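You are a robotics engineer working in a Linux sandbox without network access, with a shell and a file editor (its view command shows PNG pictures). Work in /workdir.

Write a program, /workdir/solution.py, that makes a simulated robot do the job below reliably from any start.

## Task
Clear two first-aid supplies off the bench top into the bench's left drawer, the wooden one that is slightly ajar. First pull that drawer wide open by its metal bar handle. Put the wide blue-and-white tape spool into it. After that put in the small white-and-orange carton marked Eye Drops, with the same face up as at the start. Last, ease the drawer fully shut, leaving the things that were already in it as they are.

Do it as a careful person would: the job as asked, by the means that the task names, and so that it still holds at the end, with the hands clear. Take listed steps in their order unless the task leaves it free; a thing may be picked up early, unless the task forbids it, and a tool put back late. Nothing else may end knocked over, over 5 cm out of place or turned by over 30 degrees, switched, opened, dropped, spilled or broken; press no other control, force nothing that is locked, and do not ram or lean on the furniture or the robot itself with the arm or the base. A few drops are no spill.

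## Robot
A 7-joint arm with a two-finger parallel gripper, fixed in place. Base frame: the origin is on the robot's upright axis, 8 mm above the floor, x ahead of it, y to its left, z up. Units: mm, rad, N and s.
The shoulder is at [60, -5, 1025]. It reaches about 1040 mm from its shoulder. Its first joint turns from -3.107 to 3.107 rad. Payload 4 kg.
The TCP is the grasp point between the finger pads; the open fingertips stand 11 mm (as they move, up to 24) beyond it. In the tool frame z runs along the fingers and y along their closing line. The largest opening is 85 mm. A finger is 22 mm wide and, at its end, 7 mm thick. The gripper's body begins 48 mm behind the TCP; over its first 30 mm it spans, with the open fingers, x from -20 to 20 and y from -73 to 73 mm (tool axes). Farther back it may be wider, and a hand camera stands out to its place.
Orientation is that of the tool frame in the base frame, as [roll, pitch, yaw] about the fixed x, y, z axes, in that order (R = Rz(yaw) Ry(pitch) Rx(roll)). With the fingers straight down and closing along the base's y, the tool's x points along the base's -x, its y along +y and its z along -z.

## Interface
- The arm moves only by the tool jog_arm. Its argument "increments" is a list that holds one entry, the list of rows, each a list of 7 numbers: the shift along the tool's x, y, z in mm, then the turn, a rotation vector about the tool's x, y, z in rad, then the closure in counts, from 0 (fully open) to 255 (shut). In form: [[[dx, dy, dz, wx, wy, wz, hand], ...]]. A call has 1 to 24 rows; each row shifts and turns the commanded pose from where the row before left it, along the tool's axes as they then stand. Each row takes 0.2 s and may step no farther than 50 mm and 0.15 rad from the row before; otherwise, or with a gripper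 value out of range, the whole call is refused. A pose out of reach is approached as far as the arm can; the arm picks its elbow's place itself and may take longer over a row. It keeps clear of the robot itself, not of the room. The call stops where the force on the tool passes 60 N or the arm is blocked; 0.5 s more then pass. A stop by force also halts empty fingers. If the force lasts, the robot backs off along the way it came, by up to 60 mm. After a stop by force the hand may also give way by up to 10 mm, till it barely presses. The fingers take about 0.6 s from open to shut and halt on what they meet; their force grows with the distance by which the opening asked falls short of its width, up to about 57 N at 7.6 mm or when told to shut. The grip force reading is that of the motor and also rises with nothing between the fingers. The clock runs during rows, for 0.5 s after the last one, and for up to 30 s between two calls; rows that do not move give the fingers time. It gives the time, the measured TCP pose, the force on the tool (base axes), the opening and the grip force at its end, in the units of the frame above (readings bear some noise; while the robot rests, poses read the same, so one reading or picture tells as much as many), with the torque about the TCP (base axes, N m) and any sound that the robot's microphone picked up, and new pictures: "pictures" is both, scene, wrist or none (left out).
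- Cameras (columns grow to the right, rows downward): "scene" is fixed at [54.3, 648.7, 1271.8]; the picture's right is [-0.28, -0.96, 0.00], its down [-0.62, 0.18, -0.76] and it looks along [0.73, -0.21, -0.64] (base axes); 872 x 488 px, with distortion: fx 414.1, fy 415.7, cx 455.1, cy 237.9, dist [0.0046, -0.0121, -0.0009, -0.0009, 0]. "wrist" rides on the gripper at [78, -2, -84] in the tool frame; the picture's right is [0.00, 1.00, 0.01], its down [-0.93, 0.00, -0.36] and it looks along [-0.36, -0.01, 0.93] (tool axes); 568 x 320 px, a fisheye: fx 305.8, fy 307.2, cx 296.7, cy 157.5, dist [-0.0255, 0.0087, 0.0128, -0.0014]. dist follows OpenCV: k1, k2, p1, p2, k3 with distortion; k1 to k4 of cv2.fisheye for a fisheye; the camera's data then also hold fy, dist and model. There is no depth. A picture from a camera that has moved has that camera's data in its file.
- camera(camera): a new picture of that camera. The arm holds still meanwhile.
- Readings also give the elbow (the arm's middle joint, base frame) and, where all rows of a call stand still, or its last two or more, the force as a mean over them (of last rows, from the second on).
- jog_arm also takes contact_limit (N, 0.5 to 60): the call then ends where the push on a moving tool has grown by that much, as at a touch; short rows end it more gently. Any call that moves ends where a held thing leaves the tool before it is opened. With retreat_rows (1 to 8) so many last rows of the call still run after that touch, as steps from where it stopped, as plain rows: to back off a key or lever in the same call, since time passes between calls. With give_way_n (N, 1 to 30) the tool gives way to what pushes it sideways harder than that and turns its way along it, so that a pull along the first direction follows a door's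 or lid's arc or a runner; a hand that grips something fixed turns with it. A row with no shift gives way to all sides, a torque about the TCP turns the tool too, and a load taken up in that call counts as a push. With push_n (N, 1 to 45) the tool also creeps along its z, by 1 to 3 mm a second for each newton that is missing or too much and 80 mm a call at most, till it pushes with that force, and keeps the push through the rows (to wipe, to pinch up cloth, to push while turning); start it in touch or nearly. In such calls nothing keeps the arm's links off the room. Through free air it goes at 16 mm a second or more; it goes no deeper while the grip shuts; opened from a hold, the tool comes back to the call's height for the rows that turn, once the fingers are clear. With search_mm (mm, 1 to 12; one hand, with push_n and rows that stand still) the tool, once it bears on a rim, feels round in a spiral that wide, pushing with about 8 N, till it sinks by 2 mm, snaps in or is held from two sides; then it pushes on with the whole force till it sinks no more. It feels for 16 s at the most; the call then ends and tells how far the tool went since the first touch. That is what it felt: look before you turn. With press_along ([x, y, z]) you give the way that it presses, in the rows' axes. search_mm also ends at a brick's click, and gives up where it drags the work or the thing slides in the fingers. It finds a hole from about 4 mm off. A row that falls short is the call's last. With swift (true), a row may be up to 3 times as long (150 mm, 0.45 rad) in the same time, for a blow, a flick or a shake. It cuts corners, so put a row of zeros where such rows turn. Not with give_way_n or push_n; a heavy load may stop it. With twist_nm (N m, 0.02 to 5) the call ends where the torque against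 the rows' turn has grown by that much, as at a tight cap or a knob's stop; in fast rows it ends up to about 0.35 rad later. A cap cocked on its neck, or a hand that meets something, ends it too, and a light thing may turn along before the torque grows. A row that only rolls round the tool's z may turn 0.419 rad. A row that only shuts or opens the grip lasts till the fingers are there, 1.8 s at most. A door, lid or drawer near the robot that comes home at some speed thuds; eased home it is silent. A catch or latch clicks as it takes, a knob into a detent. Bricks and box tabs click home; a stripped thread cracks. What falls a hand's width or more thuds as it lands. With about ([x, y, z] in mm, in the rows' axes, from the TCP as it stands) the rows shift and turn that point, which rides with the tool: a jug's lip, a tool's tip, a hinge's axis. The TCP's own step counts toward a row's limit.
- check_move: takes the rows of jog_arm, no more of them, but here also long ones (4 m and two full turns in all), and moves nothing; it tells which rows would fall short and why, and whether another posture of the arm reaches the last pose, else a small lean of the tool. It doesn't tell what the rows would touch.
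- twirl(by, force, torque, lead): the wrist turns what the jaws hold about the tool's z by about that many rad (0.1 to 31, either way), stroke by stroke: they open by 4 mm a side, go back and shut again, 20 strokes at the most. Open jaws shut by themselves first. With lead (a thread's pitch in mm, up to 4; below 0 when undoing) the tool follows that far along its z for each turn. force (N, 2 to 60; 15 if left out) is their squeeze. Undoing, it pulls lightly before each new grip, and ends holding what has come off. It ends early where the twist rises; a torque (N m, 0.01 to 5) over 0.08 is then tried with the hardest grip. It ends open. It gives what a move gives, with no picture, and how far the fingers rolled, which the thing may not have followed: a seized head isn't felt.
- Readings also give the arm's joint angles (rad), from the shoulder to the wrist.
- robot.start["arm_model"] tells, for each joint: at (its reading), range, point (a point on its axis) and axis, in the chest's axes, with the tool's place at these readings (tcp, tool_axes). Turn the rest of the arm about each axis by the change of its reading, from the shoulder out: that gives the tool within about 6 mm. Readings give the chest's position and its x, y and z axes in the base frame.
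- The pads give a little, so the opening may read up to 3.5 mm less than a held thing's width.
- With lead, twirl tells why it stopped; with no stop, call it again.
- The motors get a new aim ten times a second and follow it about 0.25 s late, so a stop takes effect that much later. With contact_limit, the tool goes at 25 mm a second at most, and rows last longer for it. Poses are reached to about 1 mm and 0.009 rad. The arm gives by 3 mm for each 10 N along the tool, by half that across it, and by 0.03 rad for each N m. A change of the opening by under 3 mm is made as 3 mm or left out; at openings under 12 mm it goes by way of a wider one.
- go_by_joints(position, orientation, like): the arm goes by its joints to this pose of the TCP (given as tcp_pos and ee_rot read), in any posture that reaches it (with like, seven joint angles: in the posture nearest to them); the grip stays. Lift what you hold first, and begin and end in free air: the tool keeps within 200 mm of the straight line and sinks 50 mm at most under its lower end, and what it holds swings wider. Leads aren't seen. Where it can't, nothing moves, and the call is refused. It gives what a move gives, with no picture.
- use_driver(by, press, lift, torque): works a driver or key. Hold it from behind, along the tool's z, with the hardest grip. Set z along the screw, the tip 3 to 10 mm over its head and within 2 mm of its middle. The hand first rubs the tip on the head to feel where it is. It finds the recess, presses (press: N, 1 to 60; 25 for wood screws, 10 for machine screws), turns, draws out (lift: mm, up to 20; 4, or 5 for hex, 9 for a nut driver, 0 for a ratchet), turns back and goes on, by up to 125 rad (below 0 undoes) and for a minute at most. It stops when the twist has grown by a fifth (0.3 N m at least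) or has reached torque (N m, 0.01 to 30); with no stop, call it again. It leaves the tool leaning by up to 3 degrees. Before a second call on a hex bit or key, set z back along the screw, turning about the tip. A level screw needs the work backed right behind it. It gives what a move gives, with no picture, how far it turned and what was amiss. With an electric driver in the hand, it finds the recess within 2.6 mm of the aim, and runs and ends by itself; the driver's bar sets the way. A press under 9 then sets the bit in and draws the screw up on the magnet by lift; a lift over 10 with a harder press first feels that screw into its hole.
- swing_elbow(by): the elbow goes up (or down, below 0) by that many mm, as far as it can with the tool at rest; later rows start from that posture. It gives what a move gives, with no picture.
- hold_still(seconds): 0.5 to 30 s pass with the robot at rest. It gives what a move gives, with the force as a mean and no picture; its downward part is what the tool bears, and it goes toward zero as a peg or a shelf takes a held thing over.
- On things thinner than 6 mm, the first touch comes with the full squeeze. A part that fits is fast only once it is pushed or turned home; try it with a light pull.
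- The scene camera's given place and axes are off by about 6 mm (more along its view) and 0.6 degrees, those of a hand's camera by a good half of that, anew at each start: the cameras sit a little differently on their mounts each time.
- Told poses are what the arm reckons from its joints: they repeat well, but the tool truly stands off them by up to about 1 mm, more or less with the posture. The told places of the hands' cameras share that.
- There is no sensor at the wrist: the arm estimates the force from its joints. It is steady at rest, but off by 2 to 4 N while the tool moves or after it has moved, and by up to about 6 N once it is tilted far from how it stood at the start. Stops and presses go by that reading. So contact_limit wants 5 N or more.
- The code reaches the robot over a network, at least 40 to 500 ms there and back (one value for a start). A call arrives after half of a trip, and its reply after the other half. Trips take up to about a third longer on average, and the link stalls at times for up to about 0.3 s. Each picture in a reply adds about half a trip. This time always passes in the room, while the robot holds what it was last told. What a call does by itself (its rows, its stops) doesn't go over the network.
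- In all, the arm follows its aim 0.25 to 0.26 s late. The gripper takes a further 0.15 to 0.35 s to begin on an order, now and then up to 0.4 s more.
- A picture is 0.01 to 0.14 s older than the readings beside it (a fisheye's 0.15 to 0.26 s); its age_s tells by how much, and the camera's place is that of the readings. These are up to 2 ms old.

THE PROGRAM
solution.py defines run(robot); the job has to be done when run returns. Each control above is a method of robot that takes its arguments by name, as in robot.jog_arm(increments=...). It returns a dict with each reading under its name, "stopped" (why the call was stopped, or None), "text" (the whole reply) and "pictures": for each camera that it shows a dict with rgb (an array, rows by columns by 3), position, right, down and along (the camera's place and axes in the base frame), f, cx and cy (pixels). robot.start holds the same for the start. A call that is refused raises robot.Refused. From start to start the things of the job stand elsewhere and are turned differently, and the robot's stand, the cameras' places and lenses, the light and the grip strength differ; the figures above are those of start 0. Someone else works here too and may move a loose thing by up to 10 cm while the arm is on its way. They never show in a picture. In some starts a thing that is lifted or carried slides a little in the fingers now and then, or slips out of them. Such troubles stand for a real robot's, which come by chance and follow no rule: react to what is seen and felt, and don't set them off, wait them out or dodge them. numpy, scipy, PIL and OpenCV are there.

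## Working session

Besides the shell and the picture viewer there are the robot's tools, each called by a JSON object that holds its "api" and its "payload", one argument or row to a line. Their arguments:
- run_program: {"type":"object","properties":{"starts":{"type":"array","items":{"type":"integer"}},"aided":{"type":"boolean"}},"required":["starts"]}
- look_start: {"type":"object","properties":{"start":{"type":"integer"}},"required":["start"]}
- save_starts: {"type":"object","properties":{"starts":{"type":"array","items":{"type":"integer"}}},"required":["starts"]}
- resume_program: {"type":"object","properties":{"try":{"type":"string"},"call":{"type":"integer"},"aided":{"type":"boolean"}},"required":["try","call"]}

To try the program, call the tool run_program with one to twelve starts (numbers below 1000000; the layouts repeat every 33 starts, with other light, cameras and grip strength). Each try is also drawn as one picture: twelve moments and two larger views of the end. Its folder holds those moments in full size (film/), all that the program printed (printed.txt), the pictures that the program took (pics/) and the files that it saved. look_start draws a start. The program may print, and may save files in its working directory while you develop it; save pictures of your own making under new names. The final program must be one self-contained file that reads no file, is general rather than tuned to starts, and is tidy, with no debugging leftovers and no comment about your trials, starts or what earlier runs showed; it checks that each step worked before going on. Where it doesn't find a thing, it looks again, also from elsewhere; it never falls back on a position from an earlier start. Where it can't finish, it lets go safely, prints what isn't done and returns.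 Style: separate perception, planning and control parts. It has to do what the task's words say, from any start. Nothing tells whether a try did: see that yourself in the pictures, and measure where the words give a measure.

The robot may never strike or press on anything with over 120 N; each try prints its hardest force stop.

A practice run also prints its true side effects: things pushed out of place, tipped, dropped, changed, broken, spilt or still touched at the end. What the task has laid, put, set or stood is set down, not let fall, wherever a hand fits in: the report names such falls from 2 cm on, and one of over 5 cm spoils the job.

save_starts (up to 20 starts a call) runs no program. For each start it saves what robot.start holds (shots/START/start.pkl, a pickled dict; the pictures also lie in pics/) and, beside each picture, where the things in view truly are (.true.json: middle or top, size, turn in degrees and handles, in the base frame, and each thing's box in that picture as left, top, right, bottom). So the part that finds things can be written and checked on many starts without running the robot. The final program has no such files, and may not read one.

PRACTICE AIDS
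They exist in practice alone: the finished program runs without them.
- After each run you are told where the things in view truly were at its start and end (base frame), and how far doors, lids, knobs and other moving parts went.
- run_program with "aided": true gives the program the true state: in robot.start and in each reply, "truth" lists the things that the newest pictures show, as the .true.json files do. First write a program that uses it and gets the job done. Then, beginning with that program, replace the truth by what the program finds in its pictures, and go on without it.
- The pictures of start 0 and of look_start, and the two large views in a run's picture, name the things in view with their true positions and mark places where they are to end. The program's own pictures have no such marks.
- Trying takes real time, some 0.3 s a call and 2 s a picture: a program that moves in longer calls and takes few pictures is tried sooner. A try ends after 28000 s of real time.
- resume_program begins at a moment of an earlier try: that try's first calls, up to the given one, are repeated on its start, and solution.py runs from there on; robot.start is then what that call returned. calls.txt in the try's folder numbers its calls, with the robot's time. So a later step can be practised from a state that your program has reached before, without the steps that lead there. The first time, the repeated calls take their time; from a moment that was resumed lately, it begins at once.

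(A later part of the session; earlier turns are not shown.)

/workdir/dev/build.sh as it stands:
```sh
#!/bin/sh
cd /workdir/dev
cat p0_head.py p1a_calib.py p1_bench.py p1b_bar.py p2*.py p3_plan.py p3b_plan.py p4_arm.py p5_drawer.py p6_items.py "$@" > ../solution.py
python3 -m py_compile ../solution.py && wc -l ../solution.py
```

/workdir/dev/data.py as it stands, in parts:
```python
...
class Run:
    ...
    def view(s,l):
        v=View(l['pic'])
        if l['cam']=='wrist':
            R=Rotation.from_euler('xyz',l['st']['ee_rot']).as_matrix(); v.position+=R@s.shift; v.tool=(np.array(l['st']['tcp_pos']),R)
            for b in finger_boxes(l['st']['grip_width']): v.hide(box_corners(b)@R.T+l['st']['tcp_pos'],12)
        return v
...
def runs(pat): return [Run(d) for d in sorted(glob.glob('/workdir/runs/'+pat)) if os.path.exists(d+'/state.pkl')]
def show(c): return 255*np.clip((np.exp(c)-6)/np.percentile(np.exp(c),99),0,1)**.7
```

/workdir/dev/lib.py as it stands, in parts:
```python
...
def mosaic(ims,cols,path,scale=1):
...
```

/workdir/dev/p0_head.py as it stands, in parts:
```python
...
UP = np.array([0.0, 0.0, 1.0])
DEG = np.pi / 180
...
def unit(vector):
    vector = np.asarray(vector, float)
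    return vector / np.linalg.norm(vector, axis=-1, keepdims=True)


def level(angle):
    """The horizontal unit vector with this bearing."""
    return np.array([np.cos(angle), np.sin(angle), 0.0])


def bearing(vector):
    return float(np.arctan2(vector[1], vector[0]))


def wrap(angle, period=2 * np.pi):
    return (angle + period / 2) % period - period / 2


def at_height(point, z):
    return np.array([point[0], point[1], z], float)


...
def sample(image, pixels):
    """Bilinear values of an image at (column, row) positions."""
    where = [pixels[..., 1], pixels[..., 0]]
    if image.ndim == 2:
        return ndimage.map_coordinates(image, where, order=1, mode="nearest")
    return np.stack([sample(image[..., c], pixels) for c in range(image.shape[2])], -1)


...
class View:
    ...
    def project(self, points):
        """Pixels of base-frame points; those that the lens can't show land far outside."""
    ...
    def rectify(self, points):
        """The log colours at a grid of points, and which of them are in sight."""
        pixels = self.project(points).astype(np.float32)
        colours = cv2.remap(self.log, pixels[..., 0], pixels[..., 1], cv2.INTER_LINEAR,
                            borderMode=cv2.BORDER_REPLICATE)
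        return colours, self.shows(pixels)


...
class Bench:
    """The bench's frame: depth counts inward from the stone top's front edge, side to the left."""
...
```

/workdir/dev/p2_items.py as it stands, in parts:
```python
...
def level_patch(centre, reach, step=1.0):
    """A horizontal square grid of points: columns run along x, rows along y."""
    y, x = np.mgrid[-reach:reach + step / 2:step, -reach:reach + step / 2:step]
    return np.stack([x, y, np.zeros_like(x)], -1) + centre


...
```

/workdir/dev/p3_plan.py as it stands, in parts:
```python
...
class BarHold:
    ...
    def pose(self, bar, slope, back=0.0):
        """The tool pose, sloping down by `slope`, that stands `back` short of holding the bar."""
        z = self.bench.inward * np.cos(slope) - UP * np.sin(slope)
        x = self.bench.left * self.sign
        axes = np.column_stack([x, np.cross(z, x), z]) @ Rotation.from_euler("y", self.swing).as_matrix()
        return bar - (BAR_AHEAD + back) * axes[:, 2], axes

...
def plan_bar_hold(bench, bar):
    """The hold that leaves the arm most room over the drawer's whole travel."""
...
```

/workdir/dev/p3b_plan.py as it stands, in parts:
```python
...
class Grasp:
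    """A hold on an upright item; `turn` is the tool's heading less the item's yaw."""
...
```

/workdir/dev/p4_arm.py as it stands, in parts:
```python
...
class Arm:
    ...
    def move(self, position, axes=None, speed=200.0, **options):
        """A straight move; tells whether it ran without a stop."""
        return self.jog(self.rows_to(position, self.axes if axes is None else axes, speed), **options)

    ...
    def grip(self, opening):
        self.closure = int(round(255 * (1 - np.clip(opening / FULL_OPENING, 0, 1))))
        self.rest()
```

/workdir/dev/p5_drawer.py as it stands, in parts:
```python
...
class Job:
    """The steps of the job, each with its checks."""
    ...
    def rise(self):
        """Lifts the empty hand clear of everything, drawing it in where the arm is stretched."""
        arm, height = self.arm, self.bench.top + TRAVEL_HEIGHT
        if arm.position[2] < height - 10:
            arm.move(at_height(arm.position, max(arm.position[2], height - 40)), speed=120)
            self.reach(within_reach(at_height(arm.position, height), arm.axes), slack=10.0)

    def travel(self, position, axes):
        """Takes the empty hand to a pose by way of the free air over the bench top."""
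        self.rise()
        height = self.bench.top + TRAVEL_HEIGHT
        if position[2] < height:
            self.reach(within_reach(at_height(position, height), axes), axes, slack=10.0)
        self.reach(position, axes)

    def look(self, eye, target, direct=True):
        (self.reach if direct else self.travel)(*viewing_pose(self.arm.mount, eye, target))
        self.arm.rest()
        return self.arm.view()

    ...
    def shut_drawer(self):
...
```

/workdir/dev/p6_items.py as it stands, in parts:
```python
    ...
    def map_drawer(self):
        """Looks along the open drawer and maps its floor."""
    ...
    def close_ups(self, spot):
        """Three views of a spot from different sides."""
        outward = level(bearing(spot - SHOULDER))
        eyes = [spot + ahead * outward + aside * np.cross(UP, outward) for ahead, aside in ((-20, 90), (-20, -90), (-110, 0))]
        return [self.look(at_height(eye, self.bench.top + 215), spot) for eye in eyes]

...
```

```bash
cd /workdir/dev && python3 rep.py 019; python3 rep.py 020; ls ../runs/019_start8; cat ../runs/019_start8/printed.txt | head -20; grep -n "close_on" -A25 ../runs/019_start8/trace.txt | cut -c1-220 | head -60
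```

```text
019_start1 | lean24 m81 sq23.5 slid2/tilt1 lean0 m15 sq29.0 slid1/tilt0 | lean0 m16 sq19.1 slid2/tilt0 shut-1.3
019_start2 | fit_spool=None lean0 m28 sq8.0 slid1/tilt0 | lean4 m30 sq8.4 slid1/tilt0 [FAIL slide_to_stop the drawer did not come to a stop] shut-1.9
019_start3 | lean28 m22 sq18.9 slid0/tilt0 lean0 m17 sq17.4 slid0/tilt0 | lean28 m12 sq10.7 slid0/tilt0 shut-2.2
019_start4 | lean0 m20 sq17.3 slid1/tilt0 | lean4 m20 sq8.3 slid1/tilt0 shut-4.7
019_start5 | lean32 m64 sq20.7 slid6/tilt5 lean0 m10 sq20.1 slid1/tilt0 | lean32 m57 sq8.7 slid1/tilt0 lean0 m16 fit_carton=None [FAIL pick_up the carton is no longer where it was seen] lean8 m15 sq8.8 slid0/tilt0 shut-2.3
019_start6 | lean0 m14 sq17.5 slid1/tilt0 | lean12 m12 sq17.4 slid1/tilt0 shut-2.8
019_start7 | lean28 m15 sq18.0 slid2/tilt1 fit_spool=None | lean20 m22 sq7.5 slid1/tilt0 shut-1.6
019_start8 | lean20 m24 sq25.0 [FAIL carry the item slipped out of the fingers] [FAIL move_item the item slipped out of the fingers] THUD@142.5 [stopped in row 1: the held thing left the tool ['heard: thud']@142.5] fit_spool=None fit_spool=None [FAIL find_item the spool was not found on the bench top] fit_spool=None fit_spool=None [FAIL find_item the spool was not found on the bench top] fit_spool=None fit_spool=None [FAIL find_item the spool was not found on the bench top] fit_spool=None fit_spool=None [FAIL find_item the spool was not found on the bench top] fit_spool=None fit_spool=None [FAIL find_item the spool was not found on the bench top] [FAIL stow the spool could not be put into the drawer]
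019_start9 | lean24 m18 sq18.4 slid1/tilt0 | lean24 m28 sq8.3 slid5/tilt5 shut-2.3
019_start10 | lean0 m17 sq15.5 slid1/tilt0 | lean0 m14 sq14.7 slid1/tilt0 shut-6.6
019_start11 | lean28 m13 sq15.8 slid1/tilt0 | lean0 m22 sq15.9 slid0/tilt1 shut-1.9
019_start12 | lean0 m27 sq15.5 [stopped in row 4: the held thing left the tool @147.3] [FAIL carry the item slipped out of the fingers] [FAIL pick_up the item slipped out of the fingers] [stopped in row 1: the held thing left the tool @148.7] lean0 m27 sq15.8 slid2/tilt0 | lean16 m21 sq7.7 slid2/tilt1 shut-3.0
020_start13 | lean8 m20 sq19.2 | lean16 m27 sq16.8 slid0/tilt0 shut-2.3
020_start14 | lean48 m52 sq19.2 slid2/tilt0 lean0 m17 sq18.4 slid1/tilt0 | lean4 m24 sq11.3 slid0/tilt0 shut-2.3
020_start15 | lean0 m23 sq18.5 slid1/tilt0 | lean0 m18 fit_carton=None [FAIL pick_up the carton is no longer where it was seen] lean0 m18 [FAIL pick_up the carton is no longer where it was seen] lean0 m18 [FAIL pick_up the carton is no longer where it was seen] lean0 m18 sq14.8 slid1/tilt1 shut-12.5
020_start16 | lean0 m24 sq19.1 slid1/tilt0 | lean16 m31 CRACK@234.3 sq7.2 slid6/tilt5 shut-2.2
020_start17 | lean20 m16 sq21.3 slid0/tilt0 | lean0 m15 fit_carton=None [FAIL pick_up the carton is no longer where it was seen] lean20 m11 sq45.6 CRACK@227.5 [stopped in row 4: the held thing left the tool ['heard: crack']@227.5] [FAIL carry the item slipped out of the fingers] [FAIL pick_up the item slipped out of the fingers] lean20 m13 sq9.5 slid1/tilt1 shut-5.3
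020_start18 | lean20 m13 sq23.7 slid0/tilt0 | lean12 m14 sq54.1 CRACK@200.2 [stopped in row 3: the held thing left the tool ['heard: crack']@200.2] [FAIL carry the item slipped out of the fingers] [FAIL pick_up the item slipped out of the fingers] lean12 m14 sq10.7 slid1/tilt0 shut-2.1
020_start19 | lean4 m21 sq17.7 slid1/tilt0 | lean0 m22 fit_carton=None [FAIL pick_up the carton is no longer where it was seen] lean0 m21 sq11.6 slid2/tilt1 shut-5.1
020_start20 | lean0 m19 sq17.5 slid3/tilt0 | lean12 m20 sq12.6 [stopped in row 1: the held thing left the tool @279.9] [FAIL carry the item slipped out of the fingers] [FAIL pick_up the item slipped out of the fingers] lean16 m20 sq8.7 slid2/tilt1 THUD@432.8 shut-2.9
020_start23 | [stopped in row 1: the arm was blocked (arm near the robot's body) @97.3] [FAIL find_item the hand did not get to [-54.0, 500.0, 825.0]] lean28 m14 sq16.6 slid0/tilt0 | lean20 m23 sq9.9 slid5/tilt2 shut-5.1
020_start24 | lean0 m22 sq17.8 slid1/tilt0 | fit_carton=None fit_carton=None lean12 m25 sq22.2 slid0/tilt0 shut0.2
020_start25 | lean20 m11 sq9.4 slid2/tilt0 | lean12 m19 sq15.3 slid1/tilt1 shut-4.2
020_start26 | lean32 m14 sq22.4 slid2/tilt0 | lean4 m16 sq20.5 slid2/tilt0 shut-1.0
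calls.txt
film
film.png
log.pkl
pics
printed.txt
solution.py
state.pkl
trace.txt
Trying again: the item slipped out of the fingers.
Trying again: the spool was not found on the bench top.
Trying again: the spool was not found on the bench top.
Trying again: the spool was not found on the bench top.
Trying again: the spool was not found on the bench top.
Trying again: the spool was not found on the bench top.
Traceback (most recent call last):
  File "solution.py", line 1348, in run
    try: _run(_Spy(robot))
         ~~~~^^^^^^^^^^^^^
  File "solution.py", line 1294, in run
    job.stow("spool")
    ~~~~~~~~^^^^^^^^^
  File "solution.py", line 1326, in g
    try: out=f(*a,**k)
             ~^^^^^^^^
148:>> close_on
149-    jog 1  t 133.9 [811.7, -259.3, 782.6] F [-1.4, 0.9, 0.1] w 40.0 0.0 q [-0.3  1.2  0.3  0.7 -0.3  0.9  0.1]  
150-    jog 1  t 135.2 [811.7, -259.3, 782.6] F [-1.5, 0.8, 0.1] w 44.9 0.2 q [-0.3  1.2  0.3  0.7 -0.3  0.9  0.1]  
151-    jog 1  t 136.3 [811.7, -259.3, 782.7] F [-1.4, 1.1, 0.3] w 39.6 25.0 q [-0.3  1.2  0.3  0.7 -0.3  0.9  0.1]  
152:<< close_on None
153->> carry
154-    jog 4  t 137.8 [812.1, -258.8, 833.2] F [-2.2, 0.4, -2.2] w 39.6 24.8 q [-0.3  1.1  0.3  0.7 -0.3  1.   0.1]  
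155-<< carry None
156-   pic 23 held wrist
157-HELD tape spool [-0.8  0.8 14.9] tilt 0 [40.0, 40.0, 27.0]
158-<< pick_up None
159->> carry
160-    jog 12  t 141.7 [601.6, 11.9, 835.1] F [-3.2, 1.5, -0.3] w 48.0 0.0 q [-0.1  0.6 -0.1  1.8 -0.2  0.4  0.5]  
161-<< FAIL carry the item slipped out of the fingers
162-   pic 24 held wrist
163-<< FAIL move_item the item slipped out of the fingers
164-    jog 1  t 142.5 [601.6, 11.9, 835.1] F [-3.1, 1.4, -0.3] w 37.6 0.0 q [-0.1  0.6 -0.1  1.8 -0.2  0.4  0.5] stopped in row 1: the held thing left the tool ['heard: thud']
165-    jog 1  t 143.4 [601.8, 11.7, 852.8] F [-1.5, -0.1, 0.0] w 37.6 0.1 q [-0.1  0.6 -0.1  1.8 -0.2  0.4  0.5]  
166-    jog 1  t 144.9 [601.5, 11.8, 853.0] F [-2.1, 0.0, 0.1] w 85.2 0.1 q [-0.1  0.6 -0.1  1.8 -0.2  0.4  0.5]  
167->> move_item
168->> find_item
169-    jog 8  t 147.2 [842.8, 127.6, 1019.4] F [-4.1, -1.2, -0.3] w 85.2 0.1 q [ 0.2  0.8  0.1  0.8 -0.1  1.   0.1]  
170-    jog 1  t 148.1 [843.3, 127.6, 1021.3] F [-2.8, -0.9, 1.6] w 85.2 0.0 q [ 0.2  0.8  0.1  0.8 -0.1  0.9  0.1]  
171-   pic 25 find_item wrist
172-    jog 8  t 150.6 [640.8, -93.3, 1022.1] F [-0.2, 0.8, 0.8] w 85.2 0.1 q [-0.   0.3  0.2  1.7 -0.2  0.6  0.2]  
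173-    jog 1  t 151.5 [641.8, -92.8, 1022.0] F [-1.1, -0.3, -0.2] w 85.2 0.1 q [-0.   0.3  0.2  1.7 -0.2  0.6  0.2]  
174-   pic 26 find_item wrist
175-    jog 10  t 155.3 [940.2, 131.6, 1017.5] F [-2.8, -1.1, 1.5] w 85.2 0.0 q [ 0.2  1.   0.1  0.7 -0.1  0.6  0.1]  
176-    jog 1  t 156.9 [940.5, 133.0, 1016.7] F [-1.9, -0.7, 1.8] w 85.2 0.0 q [ 0.2  1.   0.1  0.7 -0.1  0.6  0.1]  
177-   pic 27 find_item wrist
```

```bash
cd /workdir/dev && grep -n " 14[0-5]\.\| 13[5-9]\." ../runs/019_start8/calls.txt | cut -c1-150; python3 - <<'E'
from data import *
import json,glob
r=runs('019_start8')[0]
print(r.S)
for k in (23,24,25,26,30,31,32,33,34,35,36,37,38,39,40):
    for t in r.L[k]['truth'] or []:
        if t['name']=='tape spool': print(k,t)
T={}
for f in sorted(glob.glob('/workdir/shots/*/pics/000_scene.true.json')):
    for t in json.load(open(f))['things']:
        if t['name'] in('tape spool','eye drop carton'): T.setdefault(t['name'],[]).append((int(f.split('/')[3]),t.get('tilt'),t['size']))
for n in T: print(n,len(T[n]),sorted(T[n]))
E
```

```text
92:92 135.2 s jog_arm
93:93 136.3 s jog_arm
94:94 137.8 s jog_arm
95:95 138.0 s camera
96:96 141.7 s jog_arm
97:97 141.8 s camera
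98:98 142.5 s jog_arm
99:99 143.4 s jog_arm
100:100 144.9 s jog_arm
{'pulled': 310.8255872813673, 'bench': (np.float64(-0.7547705596154753), np.float64(432.1651053758176), np.float64(752.9337589949063)), 'bar': array([721.6, 215.9, 645.7]), 'shift': array([-1.8, -3. , -2.5])}
23 {'name': 'tape spool', 'centre': [816.0, -261.0, 819.0], 'size': [40.0, 40.0, 27.0], 'yaw': 151.0, 'tilt': 0, 'foot_top_z': [805.0, 832.0]}
24 {'name': 'tape spool', 'centre': [593.0, 50.0, 766.0], 'size': [40.0, 40.0, 27.0], 'yaw': -161.0, 'tilt': 52, 'foot_top_z': [736.0, 797.0]}
25 {'name': 'tape spool', 'centre': [596.0, 187.0, 610.0], 'size': [40.0, 40.0, 27.0], 'yaw': 23.0, 'tilt': 90, 'foot_top_z': [582.0, 638.0]}
26 {'name': 'tape spool', 'centre': [596.0, 187.0, 610.0], 'size': [40.0, 40.0, 27.0], 'yaw': 23.0, 'tilt': 90, 'foot_top_z': [582.0, 638.0]}
30 {'name': 'tape spool', 'centre': [596.0, 187.0, 610.0], 'size': [40.0, 40.0, 27.0], 'yaw': 23.0, 'tilt': 90, 'foot_top_z': [582.0, 638.0]}
31 {'name': 'tape spool', 'centre': [596.0, 187.0, 610.0], 'size': [40.0, 40.0, 27.0], 'yaw': 23.0, 'tilt': 90, 'foot_top_z': [582.0, 638.0]}
32 {'name': 'tape spool', 'centre': [596.0, 187.0, 610.0], 'size': [40.0, 40.0, 27.0], 'yaw': 23.0, 'tilt': 90, 'foot_top_z': [582.0, 638.0]}
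33 {'name': 'tape spool', 'centre': [596.0, 187.0, 610.0], 'size': [40.0, 40.0, 27.0], 'yaw': 23.0, 'tilt': 90, 'foot_top_z': [582.0, 638.0]}
34 {'name': 'tape spool', 'centre': [596.0, 187.0, 610.0], 'size': [40.0, 40.0, 27.0], 'yaw': 23.0, 'tilt': 90, 'foot_top_z': [582.0, 638.0]}
35 {'name': 'tape spool', 'centre': [596.0, 187.0, 610.0], 'size': [40.0, 40.0, 27.0], 'yaw': 23.0, 'tilt': 90, 'foot_top_z': [582.0, 638.0]}
36 {'name': 'tape spool', 'centre': [596.0, 187.0, 610.0], 'size': [40.0, 40.0, 27.0], 'yaw': 23.0, 'tilt': 90, 'foot_top_z': [582.0, 638.0]}
37 {'name': 'tape spool', 'centre': [596.0, 187.0, 610.0], 'size': [40.0, 40.0, 27.0], 'yaw': 23.0, 'tilt': 90, 'foot_top_z': [582.0, 638.0]}
38 {'name': 'tape spool', 'centre': [596.0, 187.0, 610.0], 'size': [40.0, 40.0, 27.0], 'yaw': 23.0, 'tilt': 90, 'foot_top_z': [582.0, 638.0]}
39 {'name': 'tape spool', 'centre': [596.0, 187.0, 610.0], 'size': [40.0, 40.0, 27.0], 'yaw': 23.0, 'tilt': 90, 'foot_top_z': [582.0, 638.0]}
40 {'name': 'tape spool', 'centre': [596.0, 187.0, 610.0], 'size': [40.0, 40.0, 27.0], 'yaw': 23.0, 'tilt': 90, 'foot_top_z': [582.0, 638.0]}
tape spool 40 [(0, 0, [34.0, 34.0, 25.0]), (1, 0, [37.0, 37.0, 24.0]), (2, 0, [43.0, 43.0, 26.0]), (3, 0, [39.0, 39.0, 26.0]), (4, 0, [35.0, 35.0, 26.0]), (5, 0, [37.0, 37.0, 22.0]), (6, 0, [39.0, 39.0, 27.0]), (7, 0, [44.0, 44.0, 25.0]), (8, 0, [40.0, 40.0, 27.0]), (9, 0, [38.0, 38.0, 31.0]), (10, 0, [35.0, 35.0, 25.0]), (11, 0, [35.0, 35.0, 27.0]), (12, 0, [42.0, 42.0, 25.0]), (13, 0, [38.0, 38.0, 26.0]), (14, 0, [43.0, 43.0, 26.0]), (15, 0, [42.0, 42.0, 26.0]), (16, 0, [42.0, 42.0, 29.0]), (17, 0, [37.0, 37.0, 26.0]), (18, 0, [35.0, 35.0, 24.0]), (19, 0, [44.0, 44.0, 24.0]), (20, 0, [36.0, 36.0, 22.0]), (21, 0, [41.0, 41.0, 31.0]), (22, 0, [39.0, 39.0, 27.0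]), (23, 0, [40.0, 40.0, 28.0]), (24, 0, [37.0, 37.0, 24.0]), (25, 0, [35.0, 35.0, 28.0]), (26, 0, [37.0, 37.0, 26.0]), (27, 0, [35.0, 35.0, 27.0]), (28, 0, [39.0, 39.0, 26.0]), (29, 0, [42.0, 42.0, 29.0]), (30, 0, [35.0, 35.0, 22.0]), (31, 0, [39.0, 39.0, 26.0]), (32, 0, [37.0, 37.0, 25.0]), (33, 0, [34.0, 34.0, 25.0]), (34, 0, [37.0, 37.0, 24.0]), (35, 0, [43.0, 43.0, 26.0]), (36, 0, [39.0, 39.0, 26.0]), (37, 0, [35.0, 35.0, 26.0]), (38, 0, [37.0, 37.0, 22.0]), (39, 0, [39.0, 39.0, 27.0])]
eye drop carton 40 [(0, 0, [53.0, 31.0, 28.0]), (1, 0, [49.0, 28.0, 25.0]), (2, 0, [58.0, 33.0, 31.0]), (3, 0, [50.0, 28.0, 27.0]), (4, 0, [54.0, 31.0, 28.0]), (5, 0, [52.0, 30.0, 28.0]), (6, 0, [53.0, 30.0, 30.0]), (7, 0, [56.0, 32.0, 28.0]), (8, 0, [58.0, 33.0, 30.0]), (9, 0, [58.0, 33.0, 32.0]), (10, 0, [50.0, 28.0, 25.0]), (11, 0, [52.0, 30.0, 30.0]), (12, 0, [59.0, 34.0, 30.0]), (13, 0, [55.0, 32.0, 29.0]), (14, 0, [56.0, 32.0, 30.0]), (15, 0, [60.0, 35.0, 30.0]), (16, 0, [54.0, 31.0, 32.0]), (17, 0, [54.0, 31.0, 31.0]), (18, 0, [48.0, 28.0, 26.0]), (19, 0, [55.0, 32.0, 28.0]), (20, 0, [53.0, 30.0, 24.0]), (21, 0, [59.0, 34.0, 32.0]), (22, 0, [56.0, 32.0, 28.0]), (23, 0, [57.0, 32.0, 29.0]), (24, 0, [51.0, 29.0, 29.0]), (25, 0, [49.0, 28.0, 29.0]), (26, 0, [52.0, 30.0, 28.0]), (27, 0, [50.0, 29.0, 30.0]), (28, 0, [59.0, 34.0, 31.0]), (29, 0, [55.0, 31.0, 33.0]), (30, 0, [50.0, 28.0, 25.0]), (31, 0, [60.0, 34.0, 29.0]), (32, 0, [51.0, 29.0, 26.0]), (33, 0, [53.0, 31.0, 28.0]), (34, 0, [49.0, 28.0, 25.0]), (35, 0, [58.0, 33.0, 31.0]), (36, 0, [50.0, 28.0, 27.0]), (37, 0, [54.0, 31.0, 28.0]), (38, 0, [52.0, 30.0, 28.0]), (39, 0, [53.0, 30.0, 30.0])]
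```

```bash
cd /workdir/dev && cat > x_regrab.py <<'E'


def run(robot):
    job = Job(robot); A = job.arm
    job.bench = Bench(-0.7547705596154753, 432.1651053758176, 752.9337589949063)
    job.bar = np.array([721.6, 215.9, 645.7]); job.pulled = 310.8; A.camera_shift = np.array([-1.8, -3., -2.5])
    job.hold = plan_bar_hold(job.bench, job.bar)
    job.map_drawer()
    job.look(np.array([596., 187., 900.]), np.array([596., 187., 610.]))
    t = [t for t in robot.camera(camera='wrist')['truth'] if t['name'] == 'tape spool'][0]
    print(t)
    job.close_ups(np.array(t['centre']))
    foot = at_height(t['centre'], job.drawer.floor)
    heading = wrap(t['yaw'] * DEG, np.pi / 2)
    g = Grasp(0, 0, 40.)
    job.travel(*g.pose(foot + 60 * UP, heading))
    A.grip(60)
    A.view()
    A.move(*g.pose(foot, heading), speed=25, contact_limit=8)
    A.grip(0); print(A.opening, A.squeeze)
    A.move(*g.pose(foot + 40 * UP, heading), speed=50)
    A.move(*g.pose(foot - 10 * UP, heading), speed=10, contact_limit=6)
    A.grip(55)
    job.rise()
    job.shut_drawer()
E
./build.sh x_regrab.py hooks.py
```

```text
1381 ../solution.py
```

{"api": "resume_program", "payload": {
  "try": "019_start8",
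  "call": 100,
  "aided": true
}}

```text
start 8: the program ran to its end; ended at 245 s after 59 calls; force stops 0; side effects: none; picture: runs/026_start8/film.png
truly, at the start (base frame, mm): left bench drawer middle [886.0, 62.0, 619.0], slid to 42.9 (shut 0.0, open 354.0); tape spool middle [816.0, -261.0, 768.0], turned 151.0 degrees; eye drop carton middle [738.0, -24.0, 770.0], turned -92.0 degrees
truly, at the end (base frame, mm): left bench drawer middle [918.0, 33.0, 619.0], slid to 0.0 (shut 0.0, open 354.0); eye drop carton middle [738.0, -24.0, 770.0], turned -92.0 degrees
truly, parts that move: left bench drawer slides from 0 (shut) to 354 (open) mm: 42.9 at the start, -0 to 354 on the way, 0 at the end; right bench drawer slides from 0 (shut) to 354 (open) mm: 0 at the start, 0 to 0 on the way, 0 at the end
{'name': 'tape spool', 'centre': [596.0, 187.0, 610.0], 'size': [40.0, 40.0, 27.0], 'yaw': 23.0, 'tilt': 90, 'foot_top_z': [582.0, 638.0]}
26.8 94.7
```

```bash
cd /workdir/dev && cp ../runs/019_start8/state.pkl ../runs/026_start8/ && python3 - <<'E'
from data import *
r=runs('026_start8')[0]
V=[r.view(l) for l in r.L]
print([l['tag'] for l in r.L])
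mosaic([v.rgb for v in V[:5]+V[7:11]],3,'b.png',1.0)
E
```

```text
['', 'map_drawer', 'map_drawer', 'map_drawer', 'map_drawer', 'map_drawer', '', '', '', '', '', '']
```

View /workdir/pics/b.png

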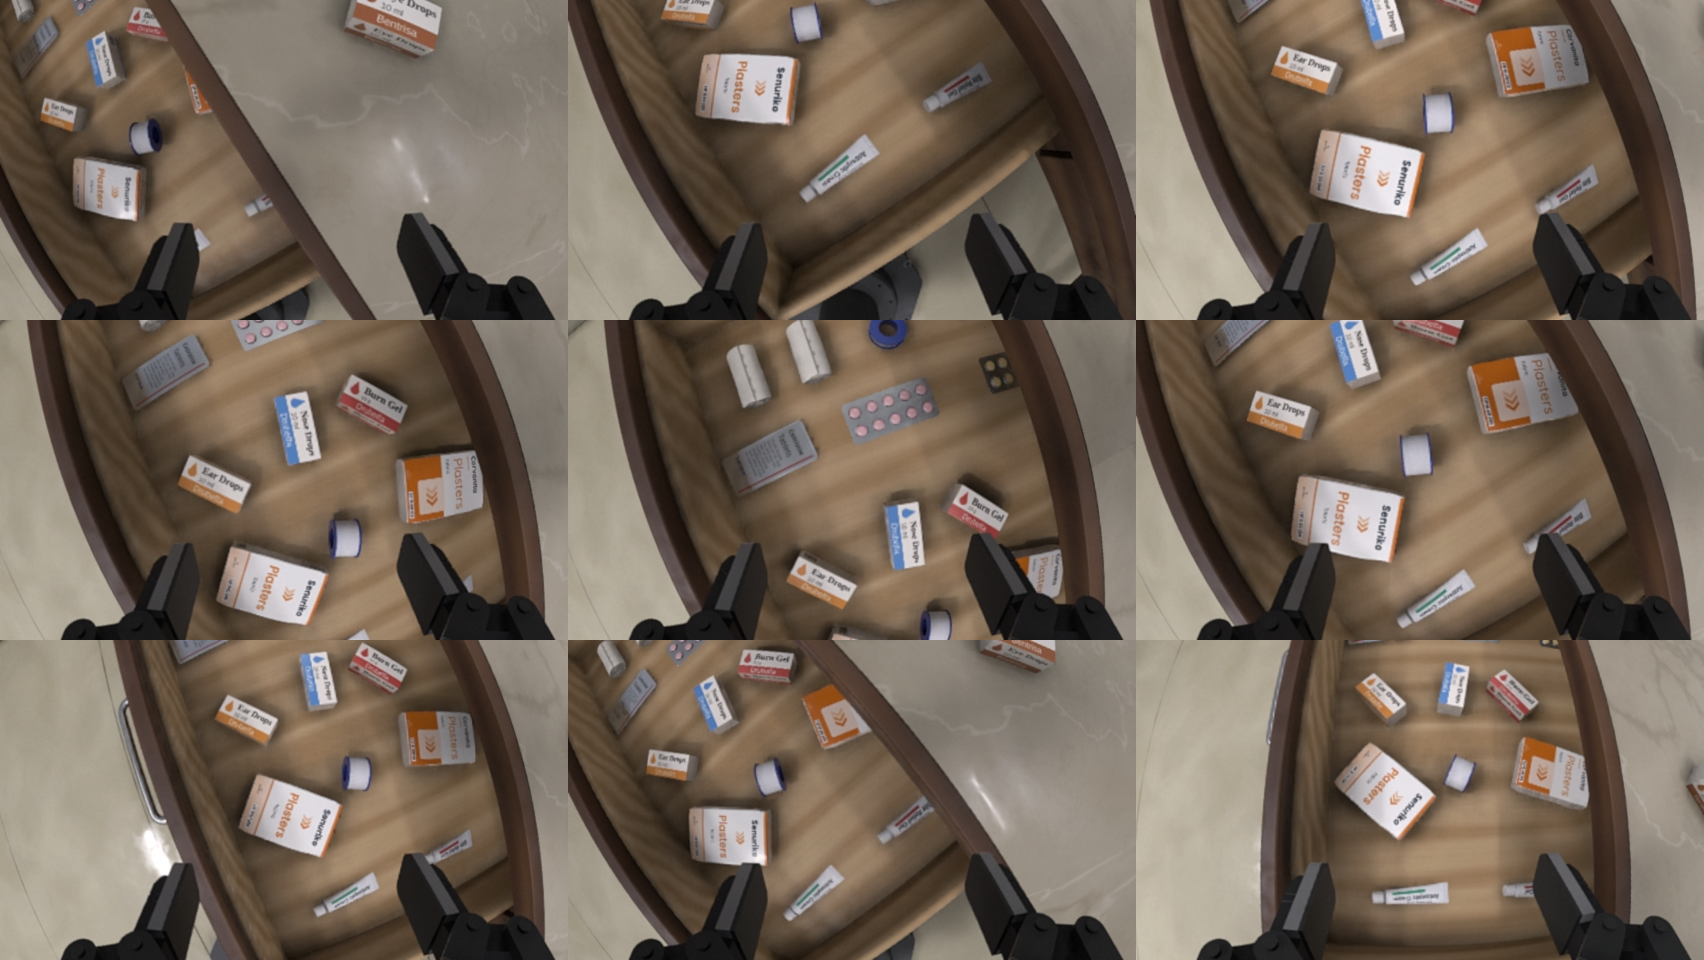

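```bash
cd /workdir/dev && cat > t_faces.py <<'E'
from data import *
import sys
rows=[]
for r in runs(sys.argv[1])[:12]:
    ks=[k for k,l in enumerate(r.L) if l['tag']=='pick_up']
    best=None
    for k in ks:
        t=[t for t in r.L[k]['truth'] or [] if t['name']=='eye drop carton']
        if t and np.linalg.norm(np.array(t[0]['centre'])-r.L[k]['st']['tcp_pos'])<80 and np.linalg.norm((np.array(t[0]['centre'])-r.L[k]['st']['tcp_pos'])[:2])<25: best=k,t[0]; break
    if not best: continue
    k,t=best; V=[r.view(l) for l in r.L[k-3:k+1]]
    R=Rotation.from_euler('z',t['yaw']*DEG).as_matrix(); h=np.array(t['size'])/2
    a,b=np.meshgrid(np.linspace(-1,1,110),np.linspace(1,-1,62)); o=np.ones_like(a)
    for P,n in (((a,b,o),(0,0,1)),((a,-o,b),(0,-1,0)),((-a,o,b),(0,1,0)),((o,a,b),(1,0,0)),((-o,-a,b),(-1,0,0))):
        P=(np.stack(P,-1)*h)@R.T+t['centre']; n=R@n
        c=[unit(v.position-P.mean((0,1)))@n for v in V]; v=V[int(np.argmax(c))]
        im=np.clip(show(v.rectify(P)[0]),0,255).astype(np.uint8).copy()*(max(c)>0.05); im=im.astype(np.uint8)
        cv2.putText(im,'%.2f'%max(c),(2,58),0,.35,(0,255,0)); rows.append(np.pad(im,((2,2),(2,2),(0,0))))
mosaic(rows,10,'b.png',1.4)
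E
python3 t_faces.py '019*'
```

```text
(no output)
```

View /workdir/pics/b.png

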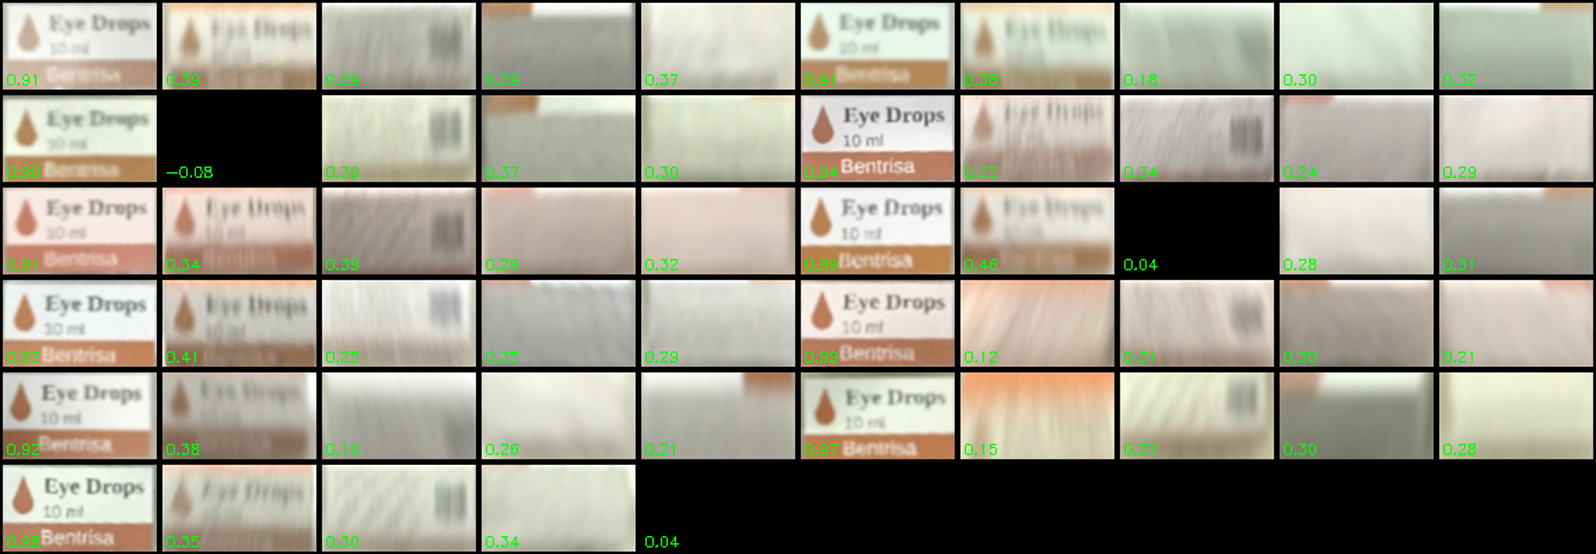

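```bash
cd /workdir/dev && mkdir -p v1 && cp p*.py hooks.py data.py v1/ && cat > mkcases.py <<'E'
# cases: groups of close-up views with the true item
from data import *
import sys
N={'spool':'tape spool','carton':'eye drop carton'}
cases=[]
for r in runs('0*'):
    if not hasattr(r,'shift'): continue
    tags=[l['tag'] for l in r.L]
    def tr(ks,n):
        for k in ks:
            for t in r.L[k]['truth'] or []:
                if t['name']==N[n]: return t
    for k,l in enumerate(r.L):
        for n in N:
            if l['tag']=='pick_up':
                t=tr([k-1,k-2,k-3],n)
                if t and np.linalg.norm((np.array(t['centre'])-l['st']['tcp_pos'])[:2])<25:
                    cases.append(dict(run=r.name,kind='bench',name=n,ks=[k-3,k-2,k-1],t=t,ground=r.bench.top))
                    t2=tr([k],n)
                    if t2: cases.append(dict(run=r.name,kind='hover',name=n,ks=[k],t=t2,ground=r.bench.top,was=t))
            if l['tag']=='check_'+n and tags[k-1]!=l['tag']:
                t=tr([k,k+1,k+2],n)
                if t: cases.append(dict(run=r.name,kind='drawer',name=n,ks=[k,k+1,k+2],t=t,ground=t['foot_top_z'][0]))
    for c in cases:
        if c['run']==r.name: c['L']=[{kk:vv for kk,vv in r.L[k].items() if kk!='truth'} for k in c['ks']]; c['shift']=r.shift; c['bench']=r.S['bench']
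    print(r.name,sorted(set(tags)),len(cases)) if r.name[:3] not in('019','020') and r.name.endswith(('t0','t1','t2','t5')) else 0
pickle.dump(cases,open('cases.pkl','wb'))
import collections; print(collections.Counter((c['kind'],c['name']) for c in cases))
E
python3 mkcases.py; cat t_i.py
```

```text
004_start5 ['', 'calibrate_camera', 'carton', 'drawer', 'find_bench', 'sight_bar', 'spool', 'survey'] 0
011_start0 ['', 'calibrate_camera', 'carton', 'drawer', 'find_bench', 'follow_edge', 'sight_bar', 'spool', 'survey'] 0
011_start1 ['', 'calibrate_camera', 'carton', 'drawer', 'find_bench', 'follow_edge', 'sight_bar', 'spool', 'survey'] 0
012_start0 ['', 'calibrate_camera', 'check_carton', 'check_spool', 'find_bench', 'find_item', 'follow_edge', 'held', 'map_drawer', 'pick_up', 'sight_bar'] 6
Counter({('bench', 'carton'): 37, ('hover', 'carton'): 37, ('bench', 'spool'): 32, ('hover', 'spool'): 32, ('drawer', 'spool'): 25, ('drawer', 'carton'): 24})
from data import *
np.set_printoptions(precision=1,suppress=True,linewidth=200)
for r in runs('0[01][14]*'):
    B=r.bench; out=r.name[4:].ljust(8)
    d,s=np.mgrid[10:520:2.,-560:340:2.]; P=B.point(d,s+B.side(r.bar),27)
    for n,tn in (('spool','tape spool'),('carton','eye drop carton')):
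        T=r.truth(tn); c=np.array(T['centre']); t0=time.time()
        sp=sorted([x for v in r.views('survey')+r.views('find_bench')[:1] for x in spot_items(n,v,P,2.)],key=lambda x:-x[0])
        it=fit_item(n,r.views(n)[:3],sp[0][1],B.top)
        out+=' | '+' '.join('%.1f@%d'%(a,np.linalg.norm((p-c)[:2])) for a,p in sp[:5])
        out+=(' err %s %s yaw %.1f'%((it.foot-c)[:2],np.array([it.length,it.width,it.height])-T['size'],wrap(it.yaw/DEG-T['yaw'],180) if n=='carton' else 0) if it else ' NONE')+' %.1fs'%(time.time()-t0)
    print(out)
```

```bash
cd /workdir/dev && python3 - <<'E'
import re
s=open('mkcases.py').read()
s=s.replace("            if l['tag']=='check_'+n","""            if l['tag']==n and tags[k-1]!=n:
                t=tr([k,k+1,k+2],n)
                if t: cases.append(dict(run=r.name,kind='bench',name=n,ks=[k,k+1,k+2],t=t,ground=r.bench.top))
            if l['tag']=='check_'+n""")
open('mkcases.py','w').write(s)
E
python3 mkcases.py | tail -1; cat >> data.py <<'E'
def cases(f='cases.pkl'):
    C=pickle.load(open('/workdir/dev/'+f,'rb'))
    for c in C:
        r=Run.__new__(Run); r.shift=c['shift']; c['V']=[r.view(l) for l in c['L']]
    return C
E
cat > t_col.py <<'E'
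from data import *
import collections
np.set_printoptions(precision=2)
S=collections.defaultdict(list)
for c in cases():
    if c['kind']=='hover': continue
    t=c['t']; R=Rotation.from_euler('z',t['yaw']*DEG).as_matrix(); h=np.array(t['size'])/2; C=np.array(t['centre'])
    for v in c['V']:
        col,sh=v.rectify(level_patch(at_height(C,c['ground']),70,2)); bg=np.median(col[sh],0)
        def add(k,P,n):
            P=(np.array(P)*h)@R.T+C
            if unit(v.position-P.mean(0))@(R@n)>0.28: S[c['kind'],k].append(np.median(sample(v.log,v.project(P)),0)-bg)
        a=np.linspace(-.8,.8,9); A=np.linspace(0,6.28,20)
        S[c['kind'],'bg'].append(bg-bg[1])
        if c['name']=='carton':
            add('top',[(x,y,1) for x in a for y in(-.1,.3,.7)],(0,0,1)); add('band',[(x,-.7,1) for x in a],(0,0,1))
            add('side',[(x,1,0.2) for x in a],(0,1,0)); add('side',[(1,x,0) for x in a],(1,0,0)); add('side',[(-1,x,0) for x in a],(-1,0,0)); add('sideband',[(x,-1,-.65) for x in a],(0,-1,0))
        else:
            add('navy',[(.75*np.cos(x),.75*np.sin(x),1) for x in A],(0,0,1)); add('hole',[(.25*np.cos(x),.25*np.sin(x),1) for x in A],(0,0,1))
            b=bearing(R.T@(v.position-C)); add('tape',[(.95*np.cos(b+x*.5),.95*np.sin(b+x*.5),0) for x in a],level(b))
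for k in sorted(S):
    X=np.array(S[k]); X=np.c_[X[:,1],X[:,0]-X[:,1],X[:,2]-X[:,1]]
    print(k,len(X),'g',np.percentile(X[:,0],[3,50,97]),'r-g',np.percentile(X[:,1],[3,50,97]),'b-g',np.percentile(X[:,2],[3,50,97]))
E
python3 t_col.py
```

```text
Counter({('bench', 'carton'): 50, ('bench', 'spool'): 45, ('hover', 'carton'): 37, ('hover', 'spool'): 32, ('drawer', 'spool'): 25, ('drawer', 'carton'): 24})
('bench', 'band') 150 g [-0.24 -0.01  0.16] r-g [0.13 0.2  0.32] b-g [-0.14 -0.04  0.04]
('bench', 'bg') 285 g [0. 0. 0.] r-g [-0.08  0.02  0.11] b-g [-0.21 -0.13  0.02]
('bench', 'hole') 135 g [-2.14 -1.83 -1.4 ] r-g [-0.32 -0.11  0.01] b-g [0.37 0.63 0.95]
('bench', 'navy') 135 g [-0.82 -0.65 -0.48] r-g [-0.51 -0.33 -0.19] b-g [0.63 0.82 0.97]
('bench', 'side') 72 g [-0.39 -0.09  0.06] r-g [-0.04 -0.02 -0.  ] b-g [0.03 0.05 0.08]
('bench', 'sideband') 34 g [-0.87 -0.61 -0.4 ] r-g [0.07 0.16 0.24] b-g [-0.13 -0.08 -0.01]
('bench', 'tape') 135 g [-0.56 -0.25 -0.02] r-g [-0.07 -0.04 -0.02] b-g [0.09 0.12 0.18]
('bench', 'top') 150 g [0.3  0.41 0.5 ] r-g [-0.06 -0.04  0.02] b-g [0.07 0.1  0.11]
('drawer', 'band') 72 g [-0.15  0.07  0.22] r-g [0.1  0.15 0.25] b-g [-0.04  0.03  0.1 ]
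('drawer', 'bg') 147 g [0. 0. 0.] r-g [0.04 0.15 0.28] b-g [-0.37 -0.27 -0.15]
('drawer', 'hole') 75 g [-1.85 -1.44 -1.05] r-g [-0.18 -0.04  0.06] b-g [0.03 0.36 0.89]
('drawer', 'navy') 75 g [-0.59 -0.49 -0.35] r-g [-0.63 -0.47 -0.3 ] b-g [0.8  0.94 1.11]
('drawer', 'top') 72 g [0.49 0.6  0.67] r-g [-0.19 -0.15 -0.08] b-g [0.18 0.23 0.28]
```

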